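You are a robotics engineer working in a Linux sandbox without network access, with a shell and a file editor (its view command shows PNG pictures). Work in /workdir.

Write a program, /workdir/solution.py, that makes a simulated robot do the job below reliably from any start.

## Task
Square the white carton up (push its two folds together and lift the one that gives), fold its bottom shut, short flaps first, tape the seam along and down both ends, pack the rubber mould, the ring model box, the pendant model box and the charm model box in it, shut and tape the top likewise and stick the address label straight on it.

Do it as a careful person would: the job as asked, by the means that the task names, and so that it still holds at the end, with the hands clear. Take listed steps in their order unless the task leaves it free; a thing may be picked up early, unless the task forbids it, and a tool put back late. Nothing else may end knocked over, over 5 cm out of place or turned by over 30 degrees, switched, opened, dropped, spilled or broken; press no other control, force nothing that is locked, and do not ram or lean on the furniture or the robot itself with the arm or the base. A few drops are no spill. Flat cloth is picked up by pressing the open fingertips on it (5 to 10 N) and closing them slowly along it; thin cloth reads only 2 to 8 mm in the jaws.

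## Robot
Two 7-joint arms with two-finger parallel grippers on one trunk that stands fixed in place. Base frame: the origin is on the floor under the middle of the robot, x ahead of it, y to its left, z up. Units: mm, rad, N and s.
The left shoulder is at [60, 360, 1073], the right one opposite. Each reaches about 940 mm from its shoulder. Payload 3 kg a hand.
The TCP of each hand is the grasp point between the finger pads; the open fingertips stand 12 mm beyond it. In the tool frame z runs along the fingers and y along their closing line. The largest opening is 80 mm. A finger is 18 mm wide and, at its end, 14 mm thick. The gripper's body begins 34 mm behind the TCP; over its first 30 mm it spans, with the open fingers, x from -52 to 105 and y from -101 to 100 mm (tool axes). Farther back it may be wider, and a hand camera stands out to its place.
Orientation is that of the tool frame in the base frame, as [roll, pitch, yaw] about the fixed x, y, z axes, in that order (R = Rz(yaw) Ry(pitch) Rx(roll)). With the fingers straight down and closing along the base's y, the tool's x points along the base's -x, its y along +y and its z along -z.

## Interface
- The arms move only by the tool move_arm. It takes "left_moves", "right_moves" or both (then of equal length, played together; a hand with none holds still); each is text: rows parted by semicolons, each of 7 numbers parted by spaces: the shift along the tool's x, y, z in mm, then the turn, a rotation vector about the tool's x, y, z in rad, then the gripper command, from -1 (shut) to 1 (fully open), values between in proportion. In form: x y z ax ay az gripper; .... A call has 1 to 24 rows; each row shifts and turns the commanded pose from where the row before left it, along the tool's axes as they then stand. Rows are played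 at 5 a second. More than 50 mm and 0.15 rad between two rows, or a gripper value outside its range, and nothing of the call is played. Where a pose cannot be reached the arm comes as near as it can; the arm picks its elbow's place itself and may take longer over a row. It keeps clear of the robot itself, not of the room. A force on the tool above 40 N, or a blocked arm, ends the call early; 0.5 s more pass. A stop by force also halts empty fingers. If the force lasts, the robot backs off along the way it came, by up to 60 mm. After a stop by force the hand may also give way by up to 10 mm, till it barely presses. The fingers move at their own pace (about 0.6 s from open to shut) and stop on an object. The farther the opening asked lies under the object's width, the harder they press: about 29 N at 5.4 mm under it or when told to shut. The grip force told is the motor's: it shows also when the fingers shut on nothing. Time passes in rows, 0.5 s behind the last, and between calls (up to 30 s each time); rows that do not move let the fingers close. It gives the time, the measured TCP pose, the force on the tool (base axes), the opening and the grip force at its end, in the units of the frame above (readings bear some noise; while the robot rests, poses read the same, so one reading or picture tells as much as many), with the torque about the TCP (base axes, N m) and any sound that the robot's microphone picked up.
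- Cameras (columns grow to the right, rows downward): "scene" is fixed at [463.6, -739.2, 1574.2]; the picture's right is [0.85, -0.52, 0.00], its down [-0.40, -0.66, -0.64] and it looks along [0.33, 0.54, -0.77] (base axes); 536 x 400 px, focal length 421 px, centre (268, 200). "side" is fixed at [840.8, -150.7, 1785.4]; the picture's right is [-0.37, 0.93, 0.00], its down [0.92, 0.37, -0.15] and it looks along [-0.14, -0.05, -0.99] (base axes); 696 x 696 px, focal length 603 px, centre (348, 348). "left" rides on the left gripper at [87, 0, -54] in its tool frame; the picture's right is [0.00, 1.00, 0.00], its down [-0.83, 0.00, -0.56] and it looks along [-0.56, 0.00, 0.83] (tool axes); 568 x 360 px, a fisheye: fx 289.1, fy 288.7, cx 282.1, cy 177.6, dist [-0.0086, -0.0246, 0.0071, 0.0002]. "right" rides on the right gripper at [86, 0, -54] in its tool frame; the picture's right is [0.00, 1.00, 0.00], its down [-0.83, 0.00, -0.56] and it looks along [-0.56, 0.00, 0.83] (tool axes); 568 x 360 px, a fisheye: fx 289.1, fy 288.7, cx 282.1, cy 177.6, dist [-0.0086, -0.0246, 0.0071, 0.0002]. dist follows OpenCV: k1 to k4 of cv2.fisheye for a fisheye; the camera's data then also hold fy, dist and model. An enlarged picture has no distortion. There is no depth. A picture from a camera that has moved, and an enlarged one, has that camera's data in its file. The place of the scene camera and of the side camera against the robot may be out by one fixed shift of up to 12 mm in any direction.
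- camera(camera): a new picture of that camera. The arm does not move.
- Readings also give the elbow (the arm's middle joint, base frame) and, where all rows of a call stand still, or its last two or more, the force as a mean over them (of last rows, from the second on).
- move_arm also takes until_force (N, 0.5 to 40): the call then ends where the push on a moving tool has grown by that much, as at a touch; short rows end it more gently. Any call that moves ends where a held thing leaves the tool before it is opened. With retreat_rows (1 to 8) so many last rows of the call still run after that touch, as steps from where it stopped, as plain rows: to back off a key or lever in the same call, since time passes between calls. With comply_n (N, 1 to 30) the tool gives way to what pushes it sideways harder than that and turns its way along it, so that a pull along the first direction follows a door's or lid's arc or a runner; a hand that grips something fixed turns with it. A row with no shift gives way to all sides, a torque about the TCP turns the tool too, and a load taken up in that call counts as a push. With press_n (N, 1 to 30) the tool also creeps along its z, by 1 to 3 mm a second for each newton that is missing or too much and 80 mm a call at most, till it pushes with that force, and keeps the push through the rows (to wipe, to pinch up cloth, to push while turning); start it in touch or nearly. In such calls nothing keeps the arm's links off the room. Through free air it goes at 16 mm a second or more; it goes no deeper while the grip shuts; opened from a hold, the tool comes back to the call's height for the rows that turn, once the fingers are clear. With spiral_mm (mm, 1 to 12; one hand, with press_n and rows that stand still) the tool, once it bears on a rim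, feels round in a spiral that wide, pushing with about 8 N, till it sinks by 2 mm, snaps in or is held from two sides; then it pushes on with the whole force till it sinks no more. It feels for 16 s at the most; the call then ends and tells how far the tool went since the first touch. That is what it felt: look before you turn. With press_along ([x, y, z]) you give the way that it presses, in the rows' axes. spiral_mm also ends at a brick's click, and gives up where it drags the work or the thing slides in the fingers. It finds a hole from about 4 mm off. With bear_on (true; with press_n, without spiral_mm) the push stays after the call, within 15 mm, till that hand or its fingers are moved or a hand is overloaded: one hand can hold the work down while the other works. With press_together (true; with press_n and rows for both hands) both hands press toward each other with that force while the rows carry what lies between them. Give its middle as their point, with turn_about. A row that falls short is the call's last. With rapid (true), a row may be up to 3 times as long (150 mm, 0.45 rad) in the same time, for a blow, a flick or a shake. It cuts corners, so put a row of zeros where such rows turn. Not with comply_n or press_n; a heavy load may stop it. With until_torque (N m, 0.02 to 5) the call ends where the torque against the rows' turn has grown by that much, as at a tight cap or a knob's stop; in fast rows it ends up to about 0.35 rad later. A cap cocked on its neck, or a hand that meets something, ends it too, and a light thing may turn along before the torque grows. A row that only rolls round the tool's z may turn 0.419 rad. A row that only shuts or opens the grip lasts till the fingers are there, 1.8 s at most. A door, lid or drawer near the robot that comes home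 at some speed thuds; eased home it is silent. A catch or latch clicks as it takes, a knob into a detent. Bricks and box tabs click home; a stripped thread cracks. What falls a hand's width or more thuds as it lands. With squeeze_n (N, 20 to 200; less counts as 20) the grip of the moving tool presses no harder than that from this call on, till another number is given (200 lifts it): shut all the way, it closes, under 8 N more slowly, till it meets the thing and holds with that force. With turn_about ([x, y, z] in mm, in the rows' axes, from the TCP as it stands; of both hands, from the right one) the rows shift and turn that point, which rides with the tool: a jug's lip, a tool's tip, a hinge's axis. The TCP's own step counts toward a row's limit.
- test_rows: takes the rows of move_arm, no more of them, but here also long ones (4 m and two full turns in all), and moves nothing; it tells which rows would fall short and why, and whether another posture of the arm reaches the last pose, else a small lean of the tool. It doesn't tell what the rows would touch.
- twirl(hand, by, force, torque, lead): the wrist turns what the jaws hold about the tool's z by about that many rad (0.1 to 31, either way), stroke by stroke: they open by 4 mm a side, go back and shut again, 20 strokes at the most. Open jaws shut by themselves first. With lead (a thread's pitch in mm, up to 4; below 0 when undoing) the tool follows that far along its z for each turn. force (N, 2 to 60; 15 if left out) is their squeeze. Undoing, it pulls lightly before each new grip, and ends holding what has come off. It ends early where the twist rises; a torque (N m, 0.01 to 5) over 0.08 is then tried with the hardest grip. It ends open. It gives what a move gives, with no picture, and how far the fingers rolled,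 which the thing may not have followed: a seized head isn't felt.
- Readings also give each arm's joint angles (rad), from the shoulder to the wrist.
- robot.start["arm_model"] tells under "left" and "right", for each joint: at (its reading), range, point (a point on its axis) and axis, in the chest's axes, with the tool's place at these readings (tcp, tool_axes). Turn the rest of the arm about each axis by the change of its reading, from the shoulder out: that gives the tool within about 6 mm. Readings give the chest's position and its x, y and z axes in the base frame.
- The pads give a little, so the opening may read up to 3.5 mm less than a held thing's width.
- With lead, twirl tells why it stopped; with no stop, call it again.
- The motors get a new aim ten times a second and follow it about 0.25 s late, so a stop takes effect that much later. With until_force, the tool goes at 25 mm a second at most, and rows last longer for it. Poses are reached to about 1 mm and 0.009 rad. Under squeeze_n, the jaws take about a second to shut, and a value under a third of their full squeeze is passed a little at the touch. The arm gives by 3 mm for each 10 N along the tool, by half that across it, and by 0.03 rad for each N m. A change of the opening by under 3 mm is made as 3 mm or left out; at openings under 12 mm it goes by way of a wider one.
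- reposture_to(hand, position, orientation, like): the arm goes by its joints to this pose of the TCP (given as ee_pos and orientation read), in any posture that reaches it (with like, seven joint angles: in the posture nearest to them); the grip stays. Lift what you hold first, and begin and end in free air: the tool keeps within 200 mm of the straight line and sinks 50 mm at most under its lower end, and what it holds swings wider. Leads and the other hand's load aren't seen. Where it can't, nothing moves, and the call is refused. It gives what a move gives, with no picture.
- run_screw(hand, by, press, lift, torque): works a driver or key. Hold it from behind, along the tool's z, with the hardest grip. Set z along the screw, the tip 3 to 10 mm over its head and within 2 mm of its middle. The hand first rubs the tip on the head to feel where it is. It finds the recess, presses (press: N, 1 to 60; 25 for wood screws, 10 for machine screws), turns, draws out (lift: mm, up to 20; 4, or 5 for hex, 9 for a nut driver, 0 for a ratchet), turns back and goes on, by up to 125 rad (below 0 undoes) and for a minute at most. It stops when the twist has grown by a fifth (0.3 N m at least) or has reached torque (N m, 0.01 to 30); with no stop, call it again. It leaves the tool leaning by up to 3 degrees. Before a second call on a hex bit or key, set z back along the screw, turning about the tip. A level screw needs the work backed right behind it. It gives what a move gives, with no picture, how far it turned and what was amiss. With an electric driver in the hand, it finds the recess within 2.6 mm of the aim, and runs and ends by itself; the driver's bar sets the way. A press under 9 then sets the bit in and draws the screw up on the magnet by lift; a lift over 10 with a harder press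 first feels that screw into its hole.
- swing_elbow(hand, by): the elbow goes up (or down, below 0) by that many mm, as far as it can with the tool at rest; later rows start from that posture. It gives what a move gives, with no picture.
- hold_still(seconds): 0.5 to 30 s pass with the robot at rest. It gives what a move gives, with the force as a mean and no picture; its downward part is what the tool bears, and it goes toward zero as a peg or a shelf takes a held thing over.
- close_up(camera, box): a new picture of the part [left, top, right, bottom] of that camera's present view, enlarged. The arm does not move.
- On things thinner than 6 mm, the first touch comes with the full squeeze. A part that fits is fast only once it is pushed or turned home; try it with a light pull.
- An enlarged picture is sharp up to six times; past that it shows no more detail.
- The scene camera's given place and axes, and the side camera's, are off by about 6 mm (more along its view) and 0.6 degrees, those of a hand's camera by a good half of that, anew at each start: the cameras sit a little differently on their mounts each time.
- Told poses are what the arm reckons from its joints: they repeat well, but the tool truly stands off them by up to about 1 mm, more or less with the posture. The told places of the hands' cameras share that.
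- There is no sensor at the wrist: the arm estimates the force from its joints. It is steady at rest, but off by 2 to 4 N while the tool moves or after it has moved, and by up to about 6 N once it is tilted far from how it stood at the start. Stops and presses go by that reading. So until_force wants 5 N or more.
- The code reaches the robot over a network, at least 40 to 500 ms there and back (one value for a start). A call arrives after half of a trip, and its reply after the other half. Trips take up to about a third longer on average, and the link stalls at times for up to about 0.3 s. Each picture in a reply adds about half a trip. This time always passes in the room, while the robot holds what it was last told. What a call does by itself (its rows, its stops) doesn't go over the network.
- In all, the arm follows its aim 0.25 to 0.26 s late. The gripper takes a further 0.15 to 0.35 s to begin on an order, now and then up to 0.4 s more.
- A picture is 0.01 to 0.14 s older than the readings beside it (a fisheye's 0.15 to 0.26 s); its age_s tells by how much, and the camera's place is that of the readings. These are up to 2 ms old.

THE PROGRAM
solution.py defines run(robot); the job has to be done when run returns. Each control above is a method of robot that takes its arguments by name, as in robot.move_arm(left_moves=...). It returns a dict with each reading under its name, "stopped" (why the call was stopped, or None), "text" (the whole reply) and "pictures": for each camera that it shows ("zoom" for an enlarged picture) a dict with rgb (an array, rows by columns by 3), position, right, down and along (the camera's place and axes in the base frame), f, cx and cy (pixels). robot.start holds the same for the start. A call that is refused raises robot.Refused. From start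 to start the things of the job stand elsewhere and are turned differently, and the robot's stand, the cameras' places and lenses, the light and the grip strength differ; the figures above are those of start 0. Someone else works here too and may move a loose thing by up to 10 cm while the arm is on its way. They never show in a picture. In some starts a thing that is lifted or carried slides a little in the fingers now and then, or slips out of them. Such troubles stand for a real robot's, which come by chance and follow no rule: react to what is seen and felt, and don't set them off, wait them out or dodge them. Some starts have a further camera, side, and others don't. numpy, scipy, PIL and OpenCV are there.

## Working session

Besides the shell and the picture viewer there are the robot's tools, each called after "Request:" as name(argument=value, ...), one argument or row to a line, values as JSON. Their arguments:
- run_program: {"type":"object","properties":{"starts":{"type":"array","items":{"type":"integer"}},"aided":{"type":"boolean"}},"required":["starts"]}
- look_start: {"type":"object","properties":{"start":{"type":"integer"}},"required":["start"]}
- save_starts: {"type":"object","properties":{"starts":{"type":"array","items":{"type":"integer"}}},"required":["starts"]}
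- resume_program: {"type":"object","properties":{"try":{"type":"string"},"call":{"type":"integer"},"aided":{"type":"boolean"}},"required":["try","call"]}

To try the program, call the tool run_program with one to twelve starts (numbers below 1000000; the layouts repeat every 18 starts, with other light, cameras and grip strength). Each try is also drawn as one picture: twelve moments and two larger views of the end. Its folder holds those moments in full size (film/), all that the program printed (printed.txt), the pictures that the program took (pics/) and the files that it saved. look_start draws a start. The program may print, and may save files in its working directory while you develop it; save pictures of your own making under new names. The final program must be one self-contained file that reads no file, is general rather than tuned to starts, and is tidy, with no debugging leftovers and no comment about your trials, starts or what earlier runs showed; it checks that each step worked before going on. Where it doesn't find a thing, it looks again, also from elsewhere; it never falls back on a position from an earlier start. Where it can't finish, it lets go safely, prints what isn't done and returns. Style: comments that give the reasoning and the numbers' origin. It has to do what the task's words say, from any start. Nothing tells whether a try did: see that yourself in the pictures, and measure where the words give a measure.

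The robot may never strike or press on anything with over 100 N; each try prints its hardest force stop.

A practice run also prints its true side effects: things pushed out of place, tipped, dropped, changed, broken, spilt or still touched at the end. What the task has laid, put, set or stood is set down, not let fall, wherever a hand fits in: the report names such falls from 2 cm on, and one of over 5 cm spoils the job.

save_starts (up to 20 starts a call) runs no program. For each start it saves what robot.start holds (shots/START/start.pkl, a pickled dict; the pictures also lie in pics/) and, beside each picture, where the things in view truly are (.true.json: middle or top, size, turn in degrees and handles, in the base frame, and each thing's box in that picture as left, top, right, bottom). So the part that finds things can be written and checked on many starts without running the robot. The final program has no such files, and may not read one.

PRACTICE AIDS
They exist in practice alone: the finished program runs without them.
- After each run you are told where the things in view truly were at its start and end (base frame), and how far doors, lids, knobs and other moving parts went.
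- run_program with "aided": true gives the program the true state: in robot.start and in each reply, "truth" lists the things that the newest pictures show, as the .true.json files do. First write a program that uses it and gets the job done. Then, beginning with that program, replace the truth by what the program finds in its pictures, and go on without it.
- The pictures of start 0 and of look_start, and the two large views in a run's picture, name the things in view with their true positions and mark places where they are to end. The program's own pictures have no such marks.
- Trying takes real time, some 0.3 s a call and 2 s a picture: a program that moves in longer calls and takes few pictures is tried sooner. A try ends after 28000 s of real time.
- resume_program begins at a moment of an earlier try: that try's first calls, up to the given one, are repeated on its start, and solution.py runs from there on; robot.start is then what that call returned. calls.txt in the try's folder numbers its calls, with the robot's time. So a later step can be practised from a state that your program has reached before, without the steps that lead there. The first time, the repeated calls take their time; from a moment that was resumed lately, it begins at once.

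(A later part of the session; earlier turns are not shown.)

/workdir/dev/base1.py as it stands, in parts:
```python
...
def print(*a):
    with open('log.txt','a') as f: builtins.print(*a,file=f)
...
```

Request:
run_program(
  starts=[15,12,5,9,1,16],
)

```text
start 15: the program ran to its end; ended at 933 s after 479 calls; force stops 0; side effects: none; picture: runs/119_start15/film.png
truly, at the start (base frame, mm): white carton middle [738.0, -282.0, 742.0], turned -111.0 degrees; rubber mould middle [703.0, -53.0, 750.0], turned -41.0 degrees; white carton inside top [699.0, -267.0, 818.0], turned -111.0 degrees; ring model box middle [623.0, 55.0, 758.0], turned 133.0 degrees; pendant model box middle [736.0, 79.0, 755.0], turned 118.0 degrees; charm model box middle [681.0, 209.0, 755.0], turned -141.0 degrees; address label middle [856.0, 33.0, 815.0], turned -87.0 degrees; white carton back bottom flap middle [604.0, -391.0, 751.0], turned to 0.0 degrees (shut 90.0, open 0.0); white carton front bottom flap middle [658.0, -251.0, 742.0], turned to 0.0 degrees (shut 90.0, open 0.0); white carton left bottom flap middle [672.0, -224.0, 748.0], turned to 0.0 degrees (shut 90.0, open 0.0); white carton right bottom flap middle [597.0, -421.0, 744.0], turned to -0.0 degrees (shut 90.0, open 0.0); white carton back wall middle [685.0, -422.0, 751.0], turned to 178.0 degrees (shut 90.0, open 0.0); white carton left wall middle [749.0, -254.0, 748.0], turned to 2.0 degrees (shut 90.0, open 0.0); white carton right wall middle [674.0, -450.0, 744.0], turned to 2.0 degrees (shut 90.0, open 0.0); white carton back top flap middle [766.0, -453.0, 751.0], turned to 0.0 degrees (shut 90.0, open 0.0); white carton front top flap middle [819.0, -313.0, 742.0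], turned to 0.0 degrees (shut 90.0, open 0.0)
truly, at the end (base frame, mm): white carton middle [610.0, -226.0, 864.0], turned -23.0 degrees; rubber mould middle [801.0, 250.0, 750.0], turned -40.0 degrees; white carton inside top [640.0, -156.0, 906.0], turned -23.0 degrees; ring model box middle [602.0, 250.0, 758.0], turned 88.0 degrees; pendant model box middle [819.0, 152.0, 755.0], turned 118.0 degrees; charm model box middle [681.0, 209.0, 755.0], turned -141.0 degrees; address label middle [856.0, 33.0, 815.0], turned -87.0 degrees; white carton front bottom flap middle [620.0, -201.0, 939.0], turned to 45.1 degrees (shut 90.0, open 0.0); white carton back bottom flap middle [664.0, -108.0, 942.0], turned to 37.6 degrees (shut 90.0, open 0.0); white carton left bottom flap middle [578.0, -131.0, 910.0], turned to 88.0 degrees (shut 90.0, open 0.0); white carton right bottom flap middle [705.0, -182.0, 910.0], turned to 87.7 degrees (shut 90.0, open 0.0); white carton left wall middle [543.0, -115.0, 864.0], turned to 88.3 degrees (shut 90.0, open 0.0); white carton back wall middle [673.0, -86.0, 864.0], turned to 91.7 degrees (shut 90.0, open 0.0); white carton right wall middle [740.0, -198.0, 864.0], turned to 88.3 degrees (shut 90.0, open 0.0); white carton left top flap middle [543.0, -115.0, 782.0], turned to 0.0 degrees (shut 90.0, open 0.0); white carton front top flap middle [610.0, -226.0, 778.0], turned to 1.5 degrees (shut 90.0, open 0.0)
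truly, parts that move: white carton back bottom flap turns from 90 (shut) to 0 (open) degrees: 0 at the start, -16.3 to 90.3 on the way, 37.6 at the end; white carton front bottom flap turns from 90 (shut) to 0 (open) degrees: 0 at the start, -15.9 to 90.3 on the way, 45.1 at the end; white carton left bottom flap turns from 90 (shut) to 0 (open) degrees: 0 at the start, 0 to 110 on the way, 88 at the end; white carton right bottom flap turns from 90 (shut) to 0 (open) degrees: -0 at the start, -0 to 108.1 on the way, 87.7 at the end; white carton back wall turns from 90 (shut) to 0 (open) degrees: 178 at the start, 80.9 to 178 on the way, 91.7 at the end; white carton left wall turns from 90 (shut) to 0 (open) degrees: 2 at the start, 2 to 99.1 on the way, 88.3 at the end; white carton right wall turns from 90 (shut) to 0 (open) degrees: 2 at the start, 2 to 99.1 on the way, 88.3 at the end; white carton back top flap turns from 90 (shut) to 0 (open) degrees: 0 at the start, -0.2 to 2.5 on the way, 0.1 at the end

start 12: the program ran to its end; ended at 808 s after 477 calls; force stops 0; side effects: none; picture: runs/119_start12/film.png
truly, at the start (base frame, mm): white carton middle [692.0, -215.0, 742.0], turned -100.0 degrees; rubber mould middle [679.0, 213.0, 750.0], turned -100.0 degrees; white carton inside top [651.0, -208.0, 818.0], turned -100.0 degrees; ring model box middle [583.0, 108.0, 758.0], turned -157.0 degrees; pendant model box middle [572.0, 256.0, 755.0], turned 173.0 degrees; charm model box middle [625.0, -21.0, 755.0], turned -6.0 degrees; address label middle [688.0, 95.0, 815.0], turned -96.0 degrees; white carton back bottom flap middle [581.0, -348.0, 751.0], turned to 0.0 degrees (shut 90.0, open 0.0); label feeder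 middle [714.0, 93.0, 777.0], turned -96.0 degrees; white carton right bottom flap middle [580.0, -378.0, 744.0], turned to -0.0 degrees (shut 90.0, open 0.0); white carton front bottom flap middle [607.0, -201.0, 742.0], turned to 0.0 degrees (shut 90.0, open 0.0); white carton left bottom flap middle [616.0, -172.0, 748.0], turned to 0.0 degrees (shut 90.0, open 0.0); white carton back wall middle [666.0, -363.0, 751.0], turned to 178.0 degrees (shut 90.0, open 0.0); white carton right wall middle [661.0, -393.0, 744.0], turned to 2.0 degrees (shut 90.0, open 0.0); white carton left wall middle [698.0, -186.0, 748.0], turned to 2.0 degrees (shut 90.0, open 0.0); white carton back top flap middle [751.0, -378.0, 751.0], turned to 0.0 degrees (shut 90.0, open 0.0)
truly, at the end (base frame, mm): white carton middle [557.0, -151.0, 864.0], turned -14.0 degrees; rubber mould middle [679.0, 213.0, 750.0], turned -100.0 degrees; white carton inside top [575.0, -77.0, 906.0], turned -14.0 degrees; ring model box middle [583.0, 108.0, 758.0], turned -157.0 degrees; pendant model box middle [572.0, 256.0, 755.0], turned 173.0 degrees; charm model box middle [798.0, 269.0, 755.0], turned -6.0 degrees; address label middle [688.0, 95.0, 815.0], turned -96.0 degrees; white carton right bottom flap middle [644.0, -93.0, 910.0], turned to 87.5 degrees (shut 90.0, open 0.0); white carton right wall middle [681.0, -103.0, 864.0], turned to 88.4 degrees (shut 90.0, open 0.0); white carton front bottom flap middle [563.0, -125.0, 939.0], turned to 44.6 degrees (shut 90.0, open 0.0); white carton back bottom flap middle [592.0, -25.0, 942.0], turned to 37.5 degrees (shut 90.0, open 0.0); white carton right top flap middle [681.0, -103.0, 782.0], turned to -0.0 degrees (shut 90.0, open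 0.0); red tape gun middle [886.0, -114.0, 767.0], turned -93.0 degrees; white carton back wall middle [598.0, -3.0, 864.0], turned to 91.6 degrees (shut 90.0, open 0.0); white carton left bottom flap middle [510.0, -61.0, 910.0], turned to 87.9 degrees (shut 90.0, open 0.0); carton leaflet middle [1029.0, -212.0, 873.0], turned -86.0 degrees
truly, parts that move: white carton back bottom flap turns from 90 (shut) to 0 (open) degrees: 0 at the start, -1.5 to 90.3 on the way, 37.5 at the end; white carton right bottom flap turns from 90 (shut) to 0 (open) degrees: -0 at the start, -0 to 106.9 on the way, 87.5 at the end; white carton front bottom flap turns from 90 (shut) to 0 (open) degrees: 0 at the start, -1.6 to 90.3 on the way, 44.6 at the end; white carton left bottom flap turns from 90 (shut) to 0 (open) degrees: 0 at the start, 0 to 107.8 on the way, 87.9 at the end; white carton back wall turns from 90 (shut) to 0 (open) degrees: 178 at the start, 81 to 178 on the way, 91.6 at the end; white carton right wall turns from 90 (shut) to 0 (open) degrees: 2 at the start, 2 to 99 on the way, 88.4 at the end; white carton left wall turns from 90 (shut) to 0 (open) degrees: 2 at the start, 2 to 99 on the way, 88.4 at the end; white carton back top flap turns from 90 (shut) to 0 (open) degrees: 0 at the start, -0.2 to 2 on the way, 0.1 at the end

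start 5: the program ran to its end; ended at 667 s after 381 calls; force stops 0; side effects: none; picture: runs/119_start5/film.png
truly, at the start (base frame, mm): white carton middle [637.0, -156.0, 742.0], turned -125.0 degrees; rubber mould middle [487.0, -33.0, 750.0], turned -2.0 degrees; white carton inside top [603.0, -132.0, 818.0], turned -125.0 degrees; ring model box middle [596.0, 45.0, 758.0], turned -110.0 degrees; pendant model box middle [641.0, 177.0, 755.0], turned 110.0 degrees; charm model box middle [561.0, 283.0, 755.0], turned 29.0 degrees; address label middle [780.0, 72.0, 815.0], turned -82.0 degrees; white carton back bottom flap middle [481.0, -230.0, 751.0], turned to 0.0 degrees (shut 90.0, open 0.0); white carton back wall middle [552.0, -280.0, 751.0], turned to 178.0 degrees (shut 90.0, open 0.0); white carton right bottom flap middle [467.0, -257.0, 744.0], turned to -0.0 degrees (shut 90.0, open 0.0); white carton right wall middle [535.0, -305.0, 744.0], turned to 2.0 degrees (shut 90.0, open 0.0); white carton back top flap middle [623.0, -329.0, 751.0], turned to 0.0 degrees (shut 90.0, open 0.0); white carton front bottom flap middle [566.0, -107.0, 742.0], turned to 0.0 degrees (shut 90.0, open 0.0); white carton left bottom flap middle [587.0, -85.0, 748.0], turned to 0.0 degrees (shut 90.0, open 0.0); white carton left wall middle [654.0, -132.0, 748.0], turned to 2.0 degrees (shut 90.0, open 0.0); white carton front top flap middle [708.0, -206.0, 742.0], turned to 0.0 degrees (shut 90.0, open 0.0)
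truly, at the end (base frame, mm): white carton middle [528.0, -208.0, 864.0], turned -23.0 degrees; rubber mould middle [680.0, 308.0, 750.0], turned -1.0 degrees; white carton inside top [557.0, -137.0, 906.0], turned -23.0 degrees; ring model box middle [779.0, 229.0, 758.0], turned -110.0 degrees; pendant model box middle [641.0, 177.0, 755.0], turned 110.0 degrees; address label middle [780.0, 72.0, 815.0], turned -82.0 degrees; red tape gun middle [697.0, -328.0, 767.0], turned -141.0 degrees; white carton front top flap middle [528.0, -206.0, 778.0], turned to 2.0 degrees (shut 90.0, open 0.0); white carton right top flap middle [657.0, -178.0, 782.0], turned to -0.0 degrees (shut 90.0, open 0.0); white carton right wall middle [657.0, -178.0, 864.0], turned to 88.8 degrees (shut 90.0, open 0.0); white carton front bottom flap middle [538.0, -183.0, 939.0], turned to 44.3 degrees (shut 90.0, open 0.0); white carton left bottom flap middle [495.0, -111.0, 910.0], turned to 87.5 degrees (shut 90.0, open 0.0); white carton left top flap middle [460.0, -96.0, 782.0], turned to 0.0 degrees (shut 90.0, open 0.0); white carton left wall middle [460.0, -96.0, 864.0], turned to 88.8 degrees (shut 90.0, open 0.0); white carton back top flap middle [589.0, -67.0, 778.0], turned to 0.1 degrees (shut 90.0, open 0.0); white carton back bottom flap middle [581.0, -88.0, 943.0], turned to 37.0 degrees (shut 90.0, open 0.0)
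truly, parts that move: white carton back bottom flap turns from 90 (shut) to 0 (open) degrees: 0 at the start, -1.5 to 90.3 on the way, 37 at the end; white carton back wall turns from 90 (shut) to 0 (open) degrees: 178 at the start, 80.1 to 178 on the way, 91.2 at the end; white carton right bottom flap turns from 90 (shut) to 0 (open) degrees: -0 at the start, -0 to 107.6 on the way, 87 at the end; white carton right wall turns from 90 (shut) to 0 (open) degrees: 2 at the start, 2 to 99.9 on the way, 88.8 at the end; white carton back top flap turns from 90 (shut) to 0 (open) degrees: 0 at the start, -0.5 to 1.5 on the way, 0.1 at the end; white carton front bottom flap turns from 90 (shut) to 0 (open) degrees: 0 at the start, -1.6 to 90.3 on the way, 44.3 at the end; white carton left bottom flap turns from 90 (shut) to 0 (open) degrees: 0 at the start, 0 to 109.8 on the way, 87.5 at the end; white carton left wall turns from 90 (shut) to 0 (open) degrees: 2 at the start, 2 to 99.9 on the way, 88.8 at the end

start 9: the program ran to its end; ended at 750 s after 413 calls; force stops 0; side effects: none; picture: runs/119_start9/film.png
truly, at the start (base frame, mm): white carton middle [493.0, -248.0, 742.0], turned -88.0 degrees; rubber mould middle [432.0, -77.0, 750.0], turned 109.0 degrees; white carton inside top [451.0, -249.0, 818.0], turned -88.0 degrees; ring model box middle [503.0, 37.0, 758.0], turned -71.0 degrees; pendant model box middle [442.0, 172.0, 755.0], turned -127.0 degrees; charm model box middle [628.0, 43.0, 755.0], turned -95.0 degrees; address label middle [681.0, -118.0, 815.0], turned -117.0 degrees; white carton back top flap middle [584.0, -395.0, 751.0], turned to 0.0 degrees (shut 90.0, open 0.0); white carton right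 top flap middle [581.0, -425.0, 744.0], turned to -0.0 degrees (shut 90.0, open 0.0); white carton back wall middle [497.0, -398.0, 751.0], turned to 178.0 degrees (shut 90.0, open 0.0); white carton front top flap middle [579.0, -245.0, 742.0], turned to 0.0 degrees (shut 90.0, open 0.0); white carton right wall middle [498.0, -428.0, 744.0], turned to 2.0 degrees (shut 90.0, open 0.0); white carton left top flap middle [574.0, -215.0, 748.0], turned to 0.0 degrees (shut 90.0, open 0.0); white carton left wall middle [492.0, -218.0, 748.0], turned to 2.0 degrees (shut 90.0, open 0.0); white carton back bottom flap middle [411.0, -401.0, 751.0], turned to 0.0 degrees (shut 90.0, open 0.0); white carton right bottom flap middle [416.0, -431.0, 744.0], turned to -0.0 degrees (shut 90.0, open 0.0)
truly, at the end (base frame, mm): white carton middle [490.0, -20.0, 864.0], turned -2.0 degrees; rubber mould middle [559.0, 211.0, 750.0], turned 155.0 degrees; white carton inside top [493.0, 57.0, 906.0], turned -2.0 degrees; ring model box middle [611.0, 223.0, 772.0], turned -129.0 degrees; pendant model box middle [440.0, 179.0, 755.0], turned -133.0 degrees; charm model box middle [788.0, 214.0, 755.0], turned -147.0 degrees; address label middle [681.0, -118.0, 815.0], turned -117.0 degrees; white carton right bottom flap middle [565.0, 55.0, 909.0], turned to 88.4 degrees (shut 90.0, open 0.0); white carton back bottom flap middle [501.0, 109.0, 942.0], turned to 38.1 degrees (shut 90.0, open 0.0); white carton right wall middle [603.0, 53.0, 864.0], turned to 87.4 degrees (shut 90.0, open 0.0); white carton front bottom flap middle [491.0, 7.0, 939.0], turned to 45.1 degrees (shut 90.0, open 0.0); white carton back wall middle [502.0, 133.0, 864.0], turned to 92.6 degrees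 (shut 90.0, open 0.0); white carton left bottom flap middle [427.0, 57.0, 909.0], turned to 88.6 degrees (shut 90.0, open 0.0); white carton right top flap middle [603.0, 52.0, 782.0], turned to -0.0 degrees (shut 90.0, open 0.0); red tape gun middle [742.0, 156.0, 767.0], turned -70.0 degrees; white carton back top flap middle [502.0, 133.0, 778.0], turned to 0.8 degrees (shut 90.0, open 0.0)
truly, parts that move: white carton back top flap turns from 90 (shut) to 0 (open) degrees: 0 at the start, -0.2 to 1.5 on the way, 0.8 at the end; white carton right top flap turns from 90 (shut) to 0 (open) degrees: -0 at the start, -0 to -0 on the way, -0 at the end; white carton back wall turns from 90 (shut) to 0 (open) degrees: 178 at the start, 82.7 to 178 on the way, 92.6 at the end; white carton front top flap turns from 90 (shut) to 0 (open) degrees: 0 at the start, -0.5 to 6.3 on the way, -0.5 at the end; white carton right wall turns from 90 (shut) to 0 (open) degrees: 2 at the start, 2 to 97.3 on the way, 87.4 at the end; white carton left top flap turns from 90 (shut) to 0 (open) degrees: 0 at the start, 0 to 0 on the way, 0 at the end; white carton left wall turns from 90 (shut) to 0 (open) degrees: 2 at the start, 2 to 97.3 on the way, 87.4 at the end; white carton back bottom flap turns from 90 (shut) to 0 (open) degrees: 0 at the start, -1.5 to 90.3 on the way, 38.1 at the end

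start 1: the program ran to its end; ended at 779 s after 394 calls; force stops 0; side effects: none; picture: runs/119_start1/film.png
truly, at the start (base frame, mm): white carton middle [669.0, -246.0, 742.0], turned -101.0 degrees; rubber mould middle [746.0, 132.0, 750.0], turned 62.0 degrees; white carton inside top [628.0, -238.0, 818.0], turned -101.0 degrees; ring model box middle [506.0, -6.0, 758.0], turned -138.0 degrees; pendant model box middle [529.0, 130.0, 755.0], turned 177.0 degrees; charm model box middle [598.0, -23.0, 755.0], turned 115.0 degrees; address label middle [750.0, 8.0, 815.0], turned -99.0 degrees; white carton front bottom flap middle [585.0, -229.0, 742.0], turned to 0.0 degrees (shut 90.0, open 0.0); white carton back bottom flap middle [556.0, -376.0, 751.0], turned to 0.0 degrees (shut 90.0, open 0.0); white carton left bottom flap middle [594.0, -200.0, 748.0], turned to 0.0 degrees (shut 90.0, open 0.0); white carton right bottom flap middle [554.0, -407.0, 744.0], turned to -0.0 degrees (shut 90.0, open 0.0); white carton back wall middle [640.0, -393.0, 751.0], turned to 178.0 degrees (shut 90.0, open 0.0); white carton left wall middle [675.0, -216.0, 748.0], turned to 2.0 degrees (shut 90.0, open 0.0); white carton right wall middle [635.0, -423.0, 744.0], turned to 2.0 degrees (shut 90.0, open 0.0); label feeder middle [776.0, 4.0, 777.0], turned -99.0 degrees; white carton left top flap middle [756.0, -232.0, 748.0], turned to 0.0 degrees (shut 90.0, open 0.0)
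truly, at the end (base frame, mm): white carton middle [544.0, -266.0, 864.0], turned -5.0 degrees; rubber mould middle [746.0, 132.0, 750.0], turned 62.0 degrees; white carton inside top [551.0, -190.0, 906.0], turned -5.0 degrees; ring model box middle [506.0, -6.0, 758.0], turned -138.0 degrees; pendant model box middle [529.0, 130.0, 755.0], turned 177.0 degrees; charm model box middle [598.0, -23.0, 755.0], turned 115.0 degrees; address label middle [750.0, 8.0, 815.0], turned -99.0 degrees; white carton right bottom flap middle [621.0, -195.0, 910.0], turned to 87.3 degrees (shut 90.0, open 0.0); white carton back bottom flap middle [559.0, -137.0, 942.0], turned to 38.7 degrees (shut 90.0, open 0.0); white carton front bottom flap middle [547.0, -239.0, 939.0], turned to 45.3 degrees (shut 90.0, open 0.0); white carton right wall middle [659.0, -199.0, 864.0], turned to 88.6 degrees (shut 90.0, open 0.0); white carton left bottom flap middle [484.0, -185.0, 910.0], turned to 87.7 degrees (shut 90.0, open 0.0); white carton back wall middle [561.0, -114.0, 864.0], turned to 91.4 degrees (shut 90.0, open 0.0); red tape gun middle [806.0, -201.0, 792.0], turned -25.0 degrees; white carton right top flap middle [658.0, -199.0, 782.0], turned to 1.5 degrees (shut 90.0, open 0.0); white carton left wall middle [446.0, -180.0, 864.0], turned to 88.6 degrees (shut 90.0, open 0.0)
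truly, parts that move: white carton front bottom flap turns from 90 (shut) to 0 (open) degrees: 0 at the start, -1.6 to 90.3 on the way, 45.3 at the end; white carton back bottom flap turns from 90 (shut) to 0 (open) degrees: 0 at the start, -1.5 to 90.3 on the way, 38.7 at the end; white carton left bottom flap turns from 90 (shut) to 0 (open) degrees: 0 at the start, 0 to 109.6 on the way, 87.7 at the end; white carton right bottom flap turns from 90 (shut) to 0 (open) degrees: -0 at the start, -0 to 106.4 on the way, 87.3 at the end; white carton back wall turns from 90 (shut) to 0 (open) degrees: 178 at the start, 81.1 to 178 on the way, 91.4 at the end; white carton left wall turns from 90 (shut) to 0 (open) degrees: 2 at the start, 2 to 98.9 on the way, 88.6 at the end; white carton right wall turns from 90 (shut) to 0 (open) degrees: 2 at the start, 2 to 98.9 on the way, 88.6 at the end; white carton left top flap turns from 90 (shut) to 0 (open) degrees: 0 at the start, 0 to 0 on the way, 0 at the end

start 16: the program ran to its end; ended at 490 s after 293 calls; force stops 0; side effects: none; picture: runs/119_start16/film.png
truly, at the start (base frame, mm): white carton middle [653.0, -147.0, 742.0], turned -98.0 degrees; rubber mould middle [626.0, 67.0, 750.0], turned -31.0 degrees; white carton inside top [611.0, -141.0, 818.0], turned -98.0 degrees; ring model box middle [531.0, 50.0, 758.0], turned -2.0 degrees; pendant model box middle [579.0, 242.0, 755.0], turned 57.0 degrees; charm model box middle [487.0, 177.0, 755.0], turned 126.0 degrees; address label middle [744.0, 157.0, 815.0], turned -95.0 degrees; white carton back bottom flap middle [546.0, -284.0, 751.0], turned to 0.0 degrees (shut 90.0, open 0.0); white carton front bottom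 flap middle [568.0, -135.0, 742.0], turned to 0.0 degrees (shut 90.0, open 0.0); white carton left bottom flap middle [576.0, -106.0, 748.0], turned to 0.0 degrees (shut 90.0, open 0.0); white carton right bottom flap middle [546.0, -314.0, 744.0], turned to -0.0 degrees (shut 90.0, open 0.0); white carton back wall middle [632.0, -296.0, 751.0], turned to 178.0 degrees (shut 90.0, open 0.0); white carton left wall middle [657.0, -118.0, 748.0], turned to 2.0 degrees (shut 90.0, open 0.0); white carton right wall middle [628.0, -326.0, 744.0], turned to 2.0 degrees (shut 90.0, open 0.0); white carton back top flap middle [717.0, -308.0, 751.0], turned to 0.0 degrees (shut 90.0, open 0.0); white carton front top flap middle [739.0, -160.0, 742.0], turned to 0.0 degrees (shut 90.0, open 0.0)
truly, at the end (base frame, mm): white carton middle [576.0, -175.0, 864.0], turned -1.0 degrees; rubber mould middle [626.0, 67.0, 750.0], turned -31.0 degrees; white carton inside top [578.0, -99.0, 906.0], turned -1.0 degrees; ring model box middle [531.0, 50.0, 758.0], turned -2.0 degrees; pendant model box middle [579.0, 242.0, 755.0], turned 57.0 degrees; charm model box middle [487.0, 177.0, 755.0], turned 126.0 degrees; address label middle [744.0, 157.0, 815.0], turned -95.0 degrees; white carton front bottom flap middle [577.0, -149.0, 939.0], turned to 44.5 degrees (shut 90.0, open 0.0); white carton left bottom flap middle [511.0, -98.0, 910.0], turned to 87.7 degrees (shut 90.0, open 0.0); white carton left wall middle [473.0, -96.0, 864.0], turned to 88.6 degrees (shut 90.0, open 0.0); white carton back bottom flap middle [582.0, -45.0, 942.0], turned to 37.6 degrees (shut 90.0, open 0.0); white carton right bottom flap middle [648.0, -99.0, 910.0], turned to 87.3 degrees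 (shut 90.0, open 0.0); white carton front top flap middle [576.0, -174.0, 778.0], turned to 2.0 degrees (shut 90.0, open 0.0); white carton right wall middle [686.0, -100.0, 864.0], turned to 88.6 degrees (shut 90.0, open 0.0); white carton back wall middle [583.0, -22.0, 864.0], turned to 91.4 degrees (shut 90.0, open 0.0); white carton left top flap middle [473.0, -96.0, 782.0], turned to 0.0 degrees (shut 90.0, open 0.0)
truly, parts that move: white carton back bottom flap turns from 90 (shut) to 0 (open) degrees: 0 at the start, -1.5 to 90.3 on the way, 37.6 at the end; white carton front bottom flap turns from 90 (shut) to 0 (open) degrees: 0 at the start, -1.7 to 90.3 on the way, 44.5 at the end; white carton left bottom flap turns from 90 (shut) to 0 (open) degrees: 0 at the start, 0 to 106.3 on the way, 87.7 at the end; white carton right bottom flap turns from 90 (shut) to 0 (open) degrees: -0 at the start, -0 to 108.8 on the way, 87.3 at the end; white carton back wall turns from 90 (shut) to 0 (open) degrees: 178 at the start, 83.3 to 178 on the way, 91.4 at the end; white carton left wall turns from 90 (shut) to 0 (open) degrees: 2 at the start, 2 to 96.7 on the way, 88.6 at the end; white carton right wall turns from 90 (shut) to 0 (open) degrees: 2 at the start, 2 to 96.7 on the way, 88.6 at the end; white carton back top flap turns from 90 (shut) to 0 (open) degrees: 0 at the start, -0.1 to 2.4 on the way, 0.1 at the end
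```

```bash
cd /workdir; for d in runs/119_start*; do echo "== $d"; sed -n '/^HOME/,$p' $d/log.txt | grep -E "HOME|INJECT|HAUL|RESULT|Trouble|OOPS|FALLEN|T v|right_gun t" | sed -E 's/ (carton|[A-Za-z]{2,3}=)[^r]*$//; s/F\[[^]]*\]//' | cut -c1-110 | tr -s ' ' | awk '{if($0==p){c++}else{if(c)print "   (x" c+1 ")"; c=0; print}; p=$0}' | head -48; done
```

```text
== runs/119_start1
HOME [ 623. -672. 740.] 16 432.5
 INJECT t=495 r p[ 771.8 -437.5 953.9] o22.0
Trouble: injected drop
OOPS #235 Trouble step/travel/assume/hop2/drop
 FALLEN 1 None
   (x2)
 FALLEN 4 None
   (x2)
Trouble: the gun was not found
OOPS #287 Trouble <lambda>/find
 FALLEN 1 None
   (x2)
 FALLEN 4 None
   (x2)
Trouble: the gun was not found
OOPS #339 Trouble <lambda>/find
 FALLEN 1 None
   (x2)
 FALLEN 4 [ 728. -153. 779.] -25 up -0.66
 FALLEN 2 None
 FALLEN 1 None
 FALLEN 1 [ 724. -163. 815.] -19 up -0.73
 HAUL [ 724. -184. 836.] -19 -0.73 [ 518. -606. 740.]
Trouble: the right arm cannot reach its work
OOPS #392 Trouble step/retrieve_gun/right_gun/travel
== runs/119_start12
HOME [ 701. -564. 740.] 6 432.5
 INJECT t=490 r p[ 702.1 -481.6 960.3] o22.1
Trouble: injected drop
OOPS #280 Trouble step/travel/assume/hop2/drop
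 FALLEN 1 [ 620. -327. 769.] -93 up 1.00
 FALLEN 2 [ 620. -326. 769.] -92 up 1.00
RESULT 2 True [2.55 0.25]
 INJECT t=581 r p[ 799.7 -240.6 1093.5] o22.1
Trouble: injected drop
OOPS #340 Trouble step/travel/assume/hop2/drop
 FALLEN 1 [861. -40. 777.] -77 up -0.64
 FALLEN 2 [861. -40. 779.] -76 up -0.58
 HAUL [839. -47. 798.] -76 -0.58 [ 520. -561. 740.]
 .right_gun t=627 r p[ 933.3 -248.1 881.1] o60.1
 .right_gun t=651 r p[ 518.8 -558. 762.9] o0.0
 .right_gun t=655 r p[ 517.7 -558. 832.8] o79.5
 FALLEN 2 None
 FALLEN 1 None
   (x2)
 FALLEN 4 [865. -23. 773.] -78 up -0.77
 FALLEN 2 [859. -24. 779.] -76 up -0.74
 HAUL [841. -29. 802.] -76 -0.74 [ 520. -561. 740.]
Trouble: the jaws do not get round the gun
OOPS #426 Trouble step/retrieve_gun/right_gun/check
 FALLEN 1 [859. -23. 784.] -74 up -0.83
 FALLEN 2 [861. -22. 780.] -75 up -0.80
 HAUL [845. -29. 804.] -75 -0.8 [ 520. -561. 740.]
Trouble: the jaws do not get round the gun
OOPS #453 Trouble step/retrieve_gun/right_gun/check
 FALLEN 1 [907. -27. 760.] -93 up -1.00
 FALLEN 2 [906. -25. 759.] -93 up -1.00
 HAUL [906. -30. 789.] -93 -1.0 [ 520. -561. 740.]
Trouble: the right arm cannot reach its work
OOPS #475 Trouble step/retrieve_gun/right_gun/travel
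== runs/119_start15
HOME [ 744. -577. 740.] -6 532.5
 INJECT t=642 r p[ 843.8 -331.3 941.6] o22.1
Trouble: injected drop
OOPS #322 Trouble step/travel/assume/hop2/drop
 FALLEN 1 [ 791. -271. 769.] -47 up 1.00
 FALLEN 2 [ 794. -268. 769.] -48 up 1.00
 HAUL [ 799. -273. 740.] -48 1.0 [ 547. -582. 740.]
 .right_gun t=695 r p[ 926.2 -467.7 780.8] o59.8
Trouble: stopped in row 19 (right hand): the held thing left the tool; the commanded pose is now the measured 
OOPS #350 Trouble step/retrieve_gun/right_gun/go/move/move
 FALLEN 1 [ 800. -264. 769.] -67 up 1.00
 FALLEN 2 [ 800. -260. 769.] -68 up 1.00
 HAUL [ 802. -266. 740.] -68 1.0 [ 547. -582. 740.]
 .right_gun t=751 r p[ 857. -493.5 771.6] o58.8
Trouble: stopped in row 11 (right hand): the held thing left the tool; the commanded pose is now the measured 
OOPS #381 Trouble step/retrieve_gun/right_gun/go/move/move
 FALLEN 1 [ 724. -373. 769.] -119 up 1.00
 FALLEN 2 [ 723. -375. 769.] -119 up 1.00
RESULT 2 True [3.09 0.21]
 INJECT t=876 r p[ 850.9 -255.3 1069. ] o22.1
Trouble: injected drop
OOPS #443 Trouble step/travel/assume/hop2/drop
 FALLEN 1 [1001. -185. 761.] -91 up -1.00
 FALLEN 2 [1002. -185. 760.] -91 up -1.00
 HAUL [1002. -190. 789.] -91 -1.0 [ 547. -579. 740.]
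Trouble: the right arm cannot reach its work
OOPS #464 Trouble step/retrieve_gun/right_gun/travel
Trouble: the right arm cannot reach its work
OOPS #471 Trouble <lambda>/find/look/travel
Trouble: the right arm cannot reach its work
OOPS #477 Trouble <lambda>/find/look/travel
== runs/119_start16
HOME [ 626. -581. 740.] 10 432.5
 INJECT t=436 r p[ 727.7 -347.5 949.5] o22.0
Trouble: injected drop
OOPS #250 Trouble step/travel/assume/hop2/drop
 FALLEN 1 [ 592. -272. 769.] -24 up 1.00
 FALLEN 2 [ 592. -271. 769.] -24 up 1.00
Trouble: the right arm cannot reach its work
OOPS #272 Trouble step/retrieve_gun/pick/hover/travel
Trouble: the right arm cannot reach its work
OOPS #282 Trouble step/retrieve_gun/pick/hover/travel
Trouble: the right arm cannot reach its work
OOPS #291 Trouble step/retrieve_gun/pick/hover/travel
== runs/119_start5
HOME [ 570. -513. 740.] -2 432.5
 INJECT t=486 r p[ 693.5 -328.3 973.6] o22.0
Trouble: injected drop
OOPS #272 Trouble step/travel/assume/hop2/drop
 FALLEN 1 None
   (x2)
 FALLEN 4 [905. -49. 760.] -113 up -1.00
 FALLEN 2 [904. -46. 761.] -110 up -1.00
 HAUL [904. -52. 790.] -110 -1.0 [ 520. -515. 740.]
 .right_gun t=559 r p[ 853.7 -280.6 772.4] o60.1
Trouble: stopped in row 20 (right hand): the held thing left the tool; the commanded pose is now the measured 
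OOPS #322 Trouble step/retrieve_gun/right_gun/go/move/move
 FALLEN 1 [876. -98. 762.] -119 up -1.00
 FALLEN 2 [876. -98. 761.] -119 up -1.00
 HAUL [ 875. -104. 790.] -119 -1.0 [ 520. -515. 740.]
 .right_gun t=609 r p[ 789.9 -321.9 769.1] o60.1
Trouble: stopped in row 24 (right hand): the held thing left the tool; the commanded pose is now the measured 
OOPS #351 Trouble step/retrieve_gun/right_gun/go/move/move
 FALLEN 1 [ 845. -183. 764.] -132 up -0.99
 FALLEN 2 [ 850. -186. 762.] -133 up -1.00
 HAUL [ 847. -191. 791.] -133 -1.0 [ 520. -515. 740.]
 .right_gun t=656 r p[ 712.8 -383.4 768.6] o60.1
Trouble: stopped in row 7 (right hand): the held thing left the tool; the commanded pose is now the measured o
OOPS #379 Trouble step/retrieve_gun/right_gun/go/move/move
== runs/119_start9
HOME [ 559. -703. 740.] 5 335.0
 INJECT t=617 r p[ 609.3 -67.5 1163.6] o22.0
Trouble: injected drop
OOPS #328 Trouble step/travel/assume/hop2/drop
 FALLEN 1 None
   (x2)
 FALLEN 4 [731. 245. 759.] -71 up -1.00
 FALLEN 2 [728. 247. 761.] -69 up -1.00
 HAUL [731. 242. 791.] -69 -1.0 [ 520. -616. 740.]
Trouble: the right arm cannot reach its work
OOPS #373 Trouble step/retrieve_gun/right_gun/travel
 FALLEN 1 [726. 247. 764.] -69 up -1.00
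 FALLEN 2 [727. 247. 762.] -70 up -1.00
 HAUL [731. 242. 791.] -70 -1.0 [ 520. -616. 740.]
Trouble: the right arm cannot reach its work
OOPS #392 Trouble step/retrieve_gun/right_gun/travel
 FALLEN 1 [726. 247. 766.] -69 up -1.00
 FALLEN 2 [727. 247. 762.] -70 up -1.00
 HAUL [731. 242. 791.] -70 -1.0 [ 520. -616. 740.]
Trouble: the right arm cannot reach its work
OOPS #411 Trouble step/retrieve_gun/right_gun/travel
```

```bash
cd /workdir && for d in runs/119_start*; do ls $d | grep -E "^v.*png" | tr '\n' ' '; echo; done; python3 - <<'P'
import cv2,numpy as np,glob
fs=['1/v01_fail','1/v04_fail','12/v03_fail','12/v05_fail','15/v01_fail','15/v02_fail','15/v05_fail','16/v01_fail','16/v02_fail','5/v01_fail','5/v03_fail','9/v02_fail']
ims=[]
for f in fs:
    im=cv2.imread(f'runs/119_start{f}.png'); im=cv2.resize(im,(400,340)); cv2.putText(im,f,(5,20),0,0.6,(0,255,255),2); ims.append(im)
cv2.imwrite('tmp/m.png',np.vstack([np.hstack(ims[i:i+4]) for i in range(0,12,4)]))
P
```

```text
v01_fail.png v02_fail.png v03_fail.png v04_fail.png 
v01_fail.png v02_res.png v03_fail.png v04_g.png v05_fail.png v06_fail.png v07_fail.png 
v01_fail.png v02_fail.png v03_fail.png v04_res.png v05_fail.png v06_fail.png v07_fail.png v08_fail.png 
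v01_fail.png v02_fail.png v03_fail.png v04_fail.png 
v01_fail.png v02_fail.png v03_fail.png v04_fail.png 
v01_fail.png v02_fail.png v03_fail.png v04_fail.png 
```

View /workdir/tmp/m.png

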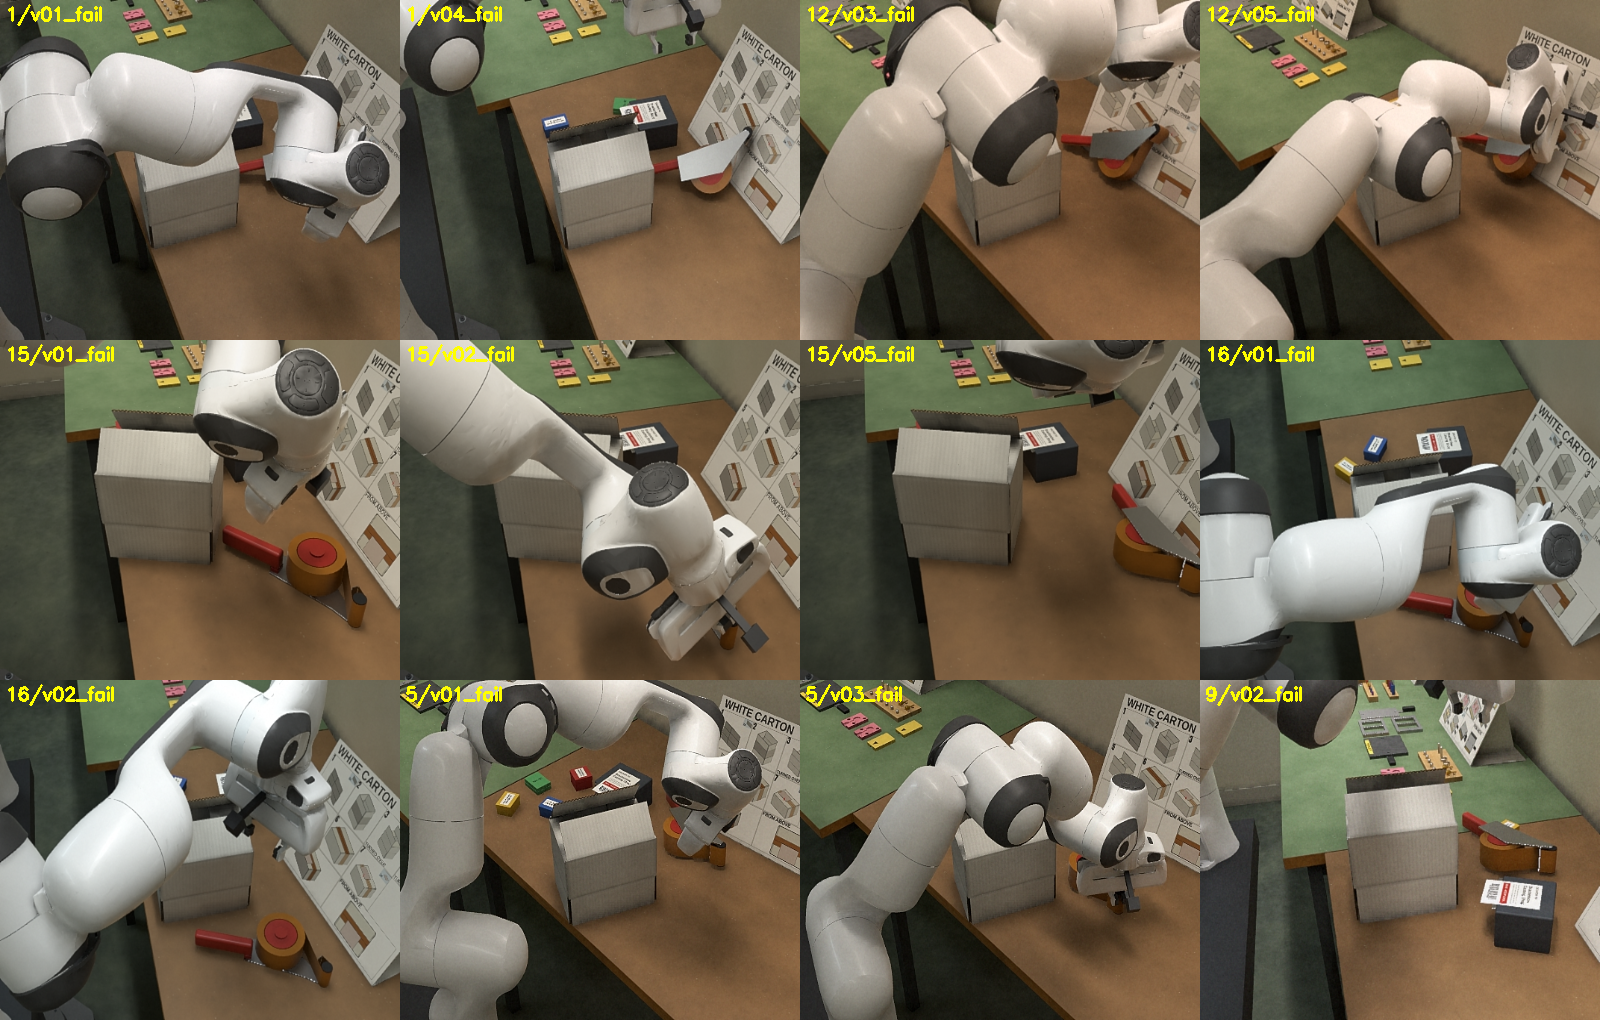

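```bash
cd /workdir && for s in 5 15; do grep -A6 "HAUL" runs/119_start$s/log.txt | grep -E "HAUL|right_gun t|^fail|STOP" | sed -E 's/l p.*\| //' | cut -c1-130; done; python3 - <<'P'
import pickle,glob
for f in sorted(glob.glob('runs/119_start5/v*.pkl')+glob.glob('runs/119_start15/v0[1-4]*.pkl')):
    d=pickle.load(open(f,'rb'))
    for t in d['truth'] or []:
        if t['name'].endswith('gun'): print(f[5:-4],t['yaw'],t['tilt'],t['handles'])
P
ls runs/119_start5/pics | grep right.png | tail -12 | tr '\n' ' '
```

```text
  HAUL [904. -52. 790.] -110 -1.0 [ 520. -515.  740.]
  .right_gun t=559 r p[ 853.7 -280.6  772.4] F[ 1.3  1.4 -0.3] o60.1
   STOP stopped in row 20 (right hand): the held thing left the tool; the commanded pose is now the measured one
fail t=566 r p[ 769.9 -340.3  798.3] F[ 0.   2.6 -0.6] o12.2
  HAUL [ 875. -104.  790.] -119 -1.0 [ 520. -515.  740.]
  .right_gun t=609 r p[ 789.9 -321.9  769.1] F[0.7 1.7 1.1] o60.1
   STOP stopped in row 24 (right hand): the held thing left the tool; the commanded pose is now the measured one
fail t=617 r p[ 692.9 -392.1  799.9] F[ 1.3  1.7 -0.5] o13.0
  HAUL [ 847. -191.  791.] -133 -1.0 [ 520. -515.  740.]
  .right_gun t=656 r p[ 712.8 -383.4  768.6] F[ 1.6  0.5 -1.5] o60.1
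   STOP stopped in row 7 (right hand): the held thing left the tool; the commanded pose is now the measured one
fail t=666 r p[ 588.6 -468.2  799.2] F[1.1 0.1 1.1] o8.6
  HAUL [ 799. -273.  740.] -48 1.0 [ 547. -582.  740.]
  .right_gun t=695 r p[ 926.2 -467.7  780.8] F[-0.4  0.8  0.1] o59.8
   STOP stopped in row 19 (right hand): the held thing left the tool; the commanded pose is now the measured one
fail t=701 r p[ 836.9 -495.3  804.1] F[-0.2  0.9  1.5] o8.2
  HAUL [ 802. -266.  740.] -68 1.0 [ 547. -582.  740.]
  .right_gun t=751 r p[ 857.  -493.5  771.6] F[-1.4  1.4 -0.4] o58.8
   STOP stopped in row 11 (right hand): the held thing left the tool; the commanded pose is now the measured one
fail t=768 r p[ 559.2 -578.9  767.1] F[-0.3  1.2 -1.1] o11.9
  HAUL [1002. -190.  789.] -91 -1.0 [ 547. -579.  740.]
fail t=916 r p[ 841.2 -363.5 1023.8] F[-1.4  1.5  0.1] o59.8
341_right.png 345_right.png 351_right.png 356_right.png 373_right.png 378_right.png 382_right.png 387_right.png 402_right.png 406_right.png 410_right.png 414_right.png 
```

```bash
cd /workdir && ls && cat dev/final.sh && wc src/* && grep -n "def " src/g_job.py
```

```text
__pycache__
bak
dev
pics
runs
shots
solution.py
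src
start0
tmp
#!/bin/bash
# builds the tidy solution.py
cd /workdir; cat src/*.py > solution.py; python3 -m py_compile solution.py; wc solution.py
   187    847   6073 src/a_geom.py
   327   2089  16450 src/b_arm.py
   328   2101  16604 src/c_sight.py
   342   2988  17070 src/d_paths.py
   346   2425  19204 src/e_eyes.py
   147   1025   8021 src/f_sites.py
   703   4037  35514 src/g_job.py
  2380  15512 118936 total
3:def close(a, b, mm, degrees):
7:def check(worked, complaint):
15:    def __init__(self, robot):
39:    def carton(self):
42:    def loose(self):
47:    def review(self):
62:    def confirm(self, pictures):
69:    def take_stand(self, paths, opening):
75:    def hover(self, hand, name, grasps, onward=lambda grasp: []):
95:    def withdraw(self):
117:    def bring(self, *works):
128:        def easy():
145:    def drag(self, way):
170:    def access(self, hand, poses, *ignored):
177:    def grasps(self, hand, name, least=0):
190:    def pick(self, hand, name, grasps, opening, squeeze):
211:    def let_go(self, hand):
216:    def put(self, hand, name, grasp, places):
229:    def set_aside(self, name, swept, hand_over=False):
258:    def erect(self):
266:    def look_into_mouth(self):
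269:    def square(self):
289:    def lock(self):
311:    def roll(self, axis, angle, shape, grasp):
327:    def look_over(self):
331:    def stand_up(self):
336:    def turn_over(self):
347:    def fold(self):
361:    def crease(self):
384:    def spread(self):
391:    def fold_long_flap(self, hand, k):
404:    def stand_by_flaps(self, k):
409:    def tape(self, strips, next_work):
429:    def retrieve_gun(self):
438:    def right_gun(self):
450:        def rated(ways):
483:    def check_tape(self, end, picture):
489:    def start_tape(self, stroke):
500:    def roller_lag(self):
504:    def press_roller(self):
521:    def draw_tape(self):
529:        def draw(path=None, step=7):
580:    def pack(self, name):
602:    def stow(self, side, height, doubt, aside):
619:    def address(self):
627:    def take_label(self):
640:    def lay_label(self):
657:    def smooth_label(self):
676:    def attempt(self, step):
690:    def leave_off(self):
698:def run(robot):
```

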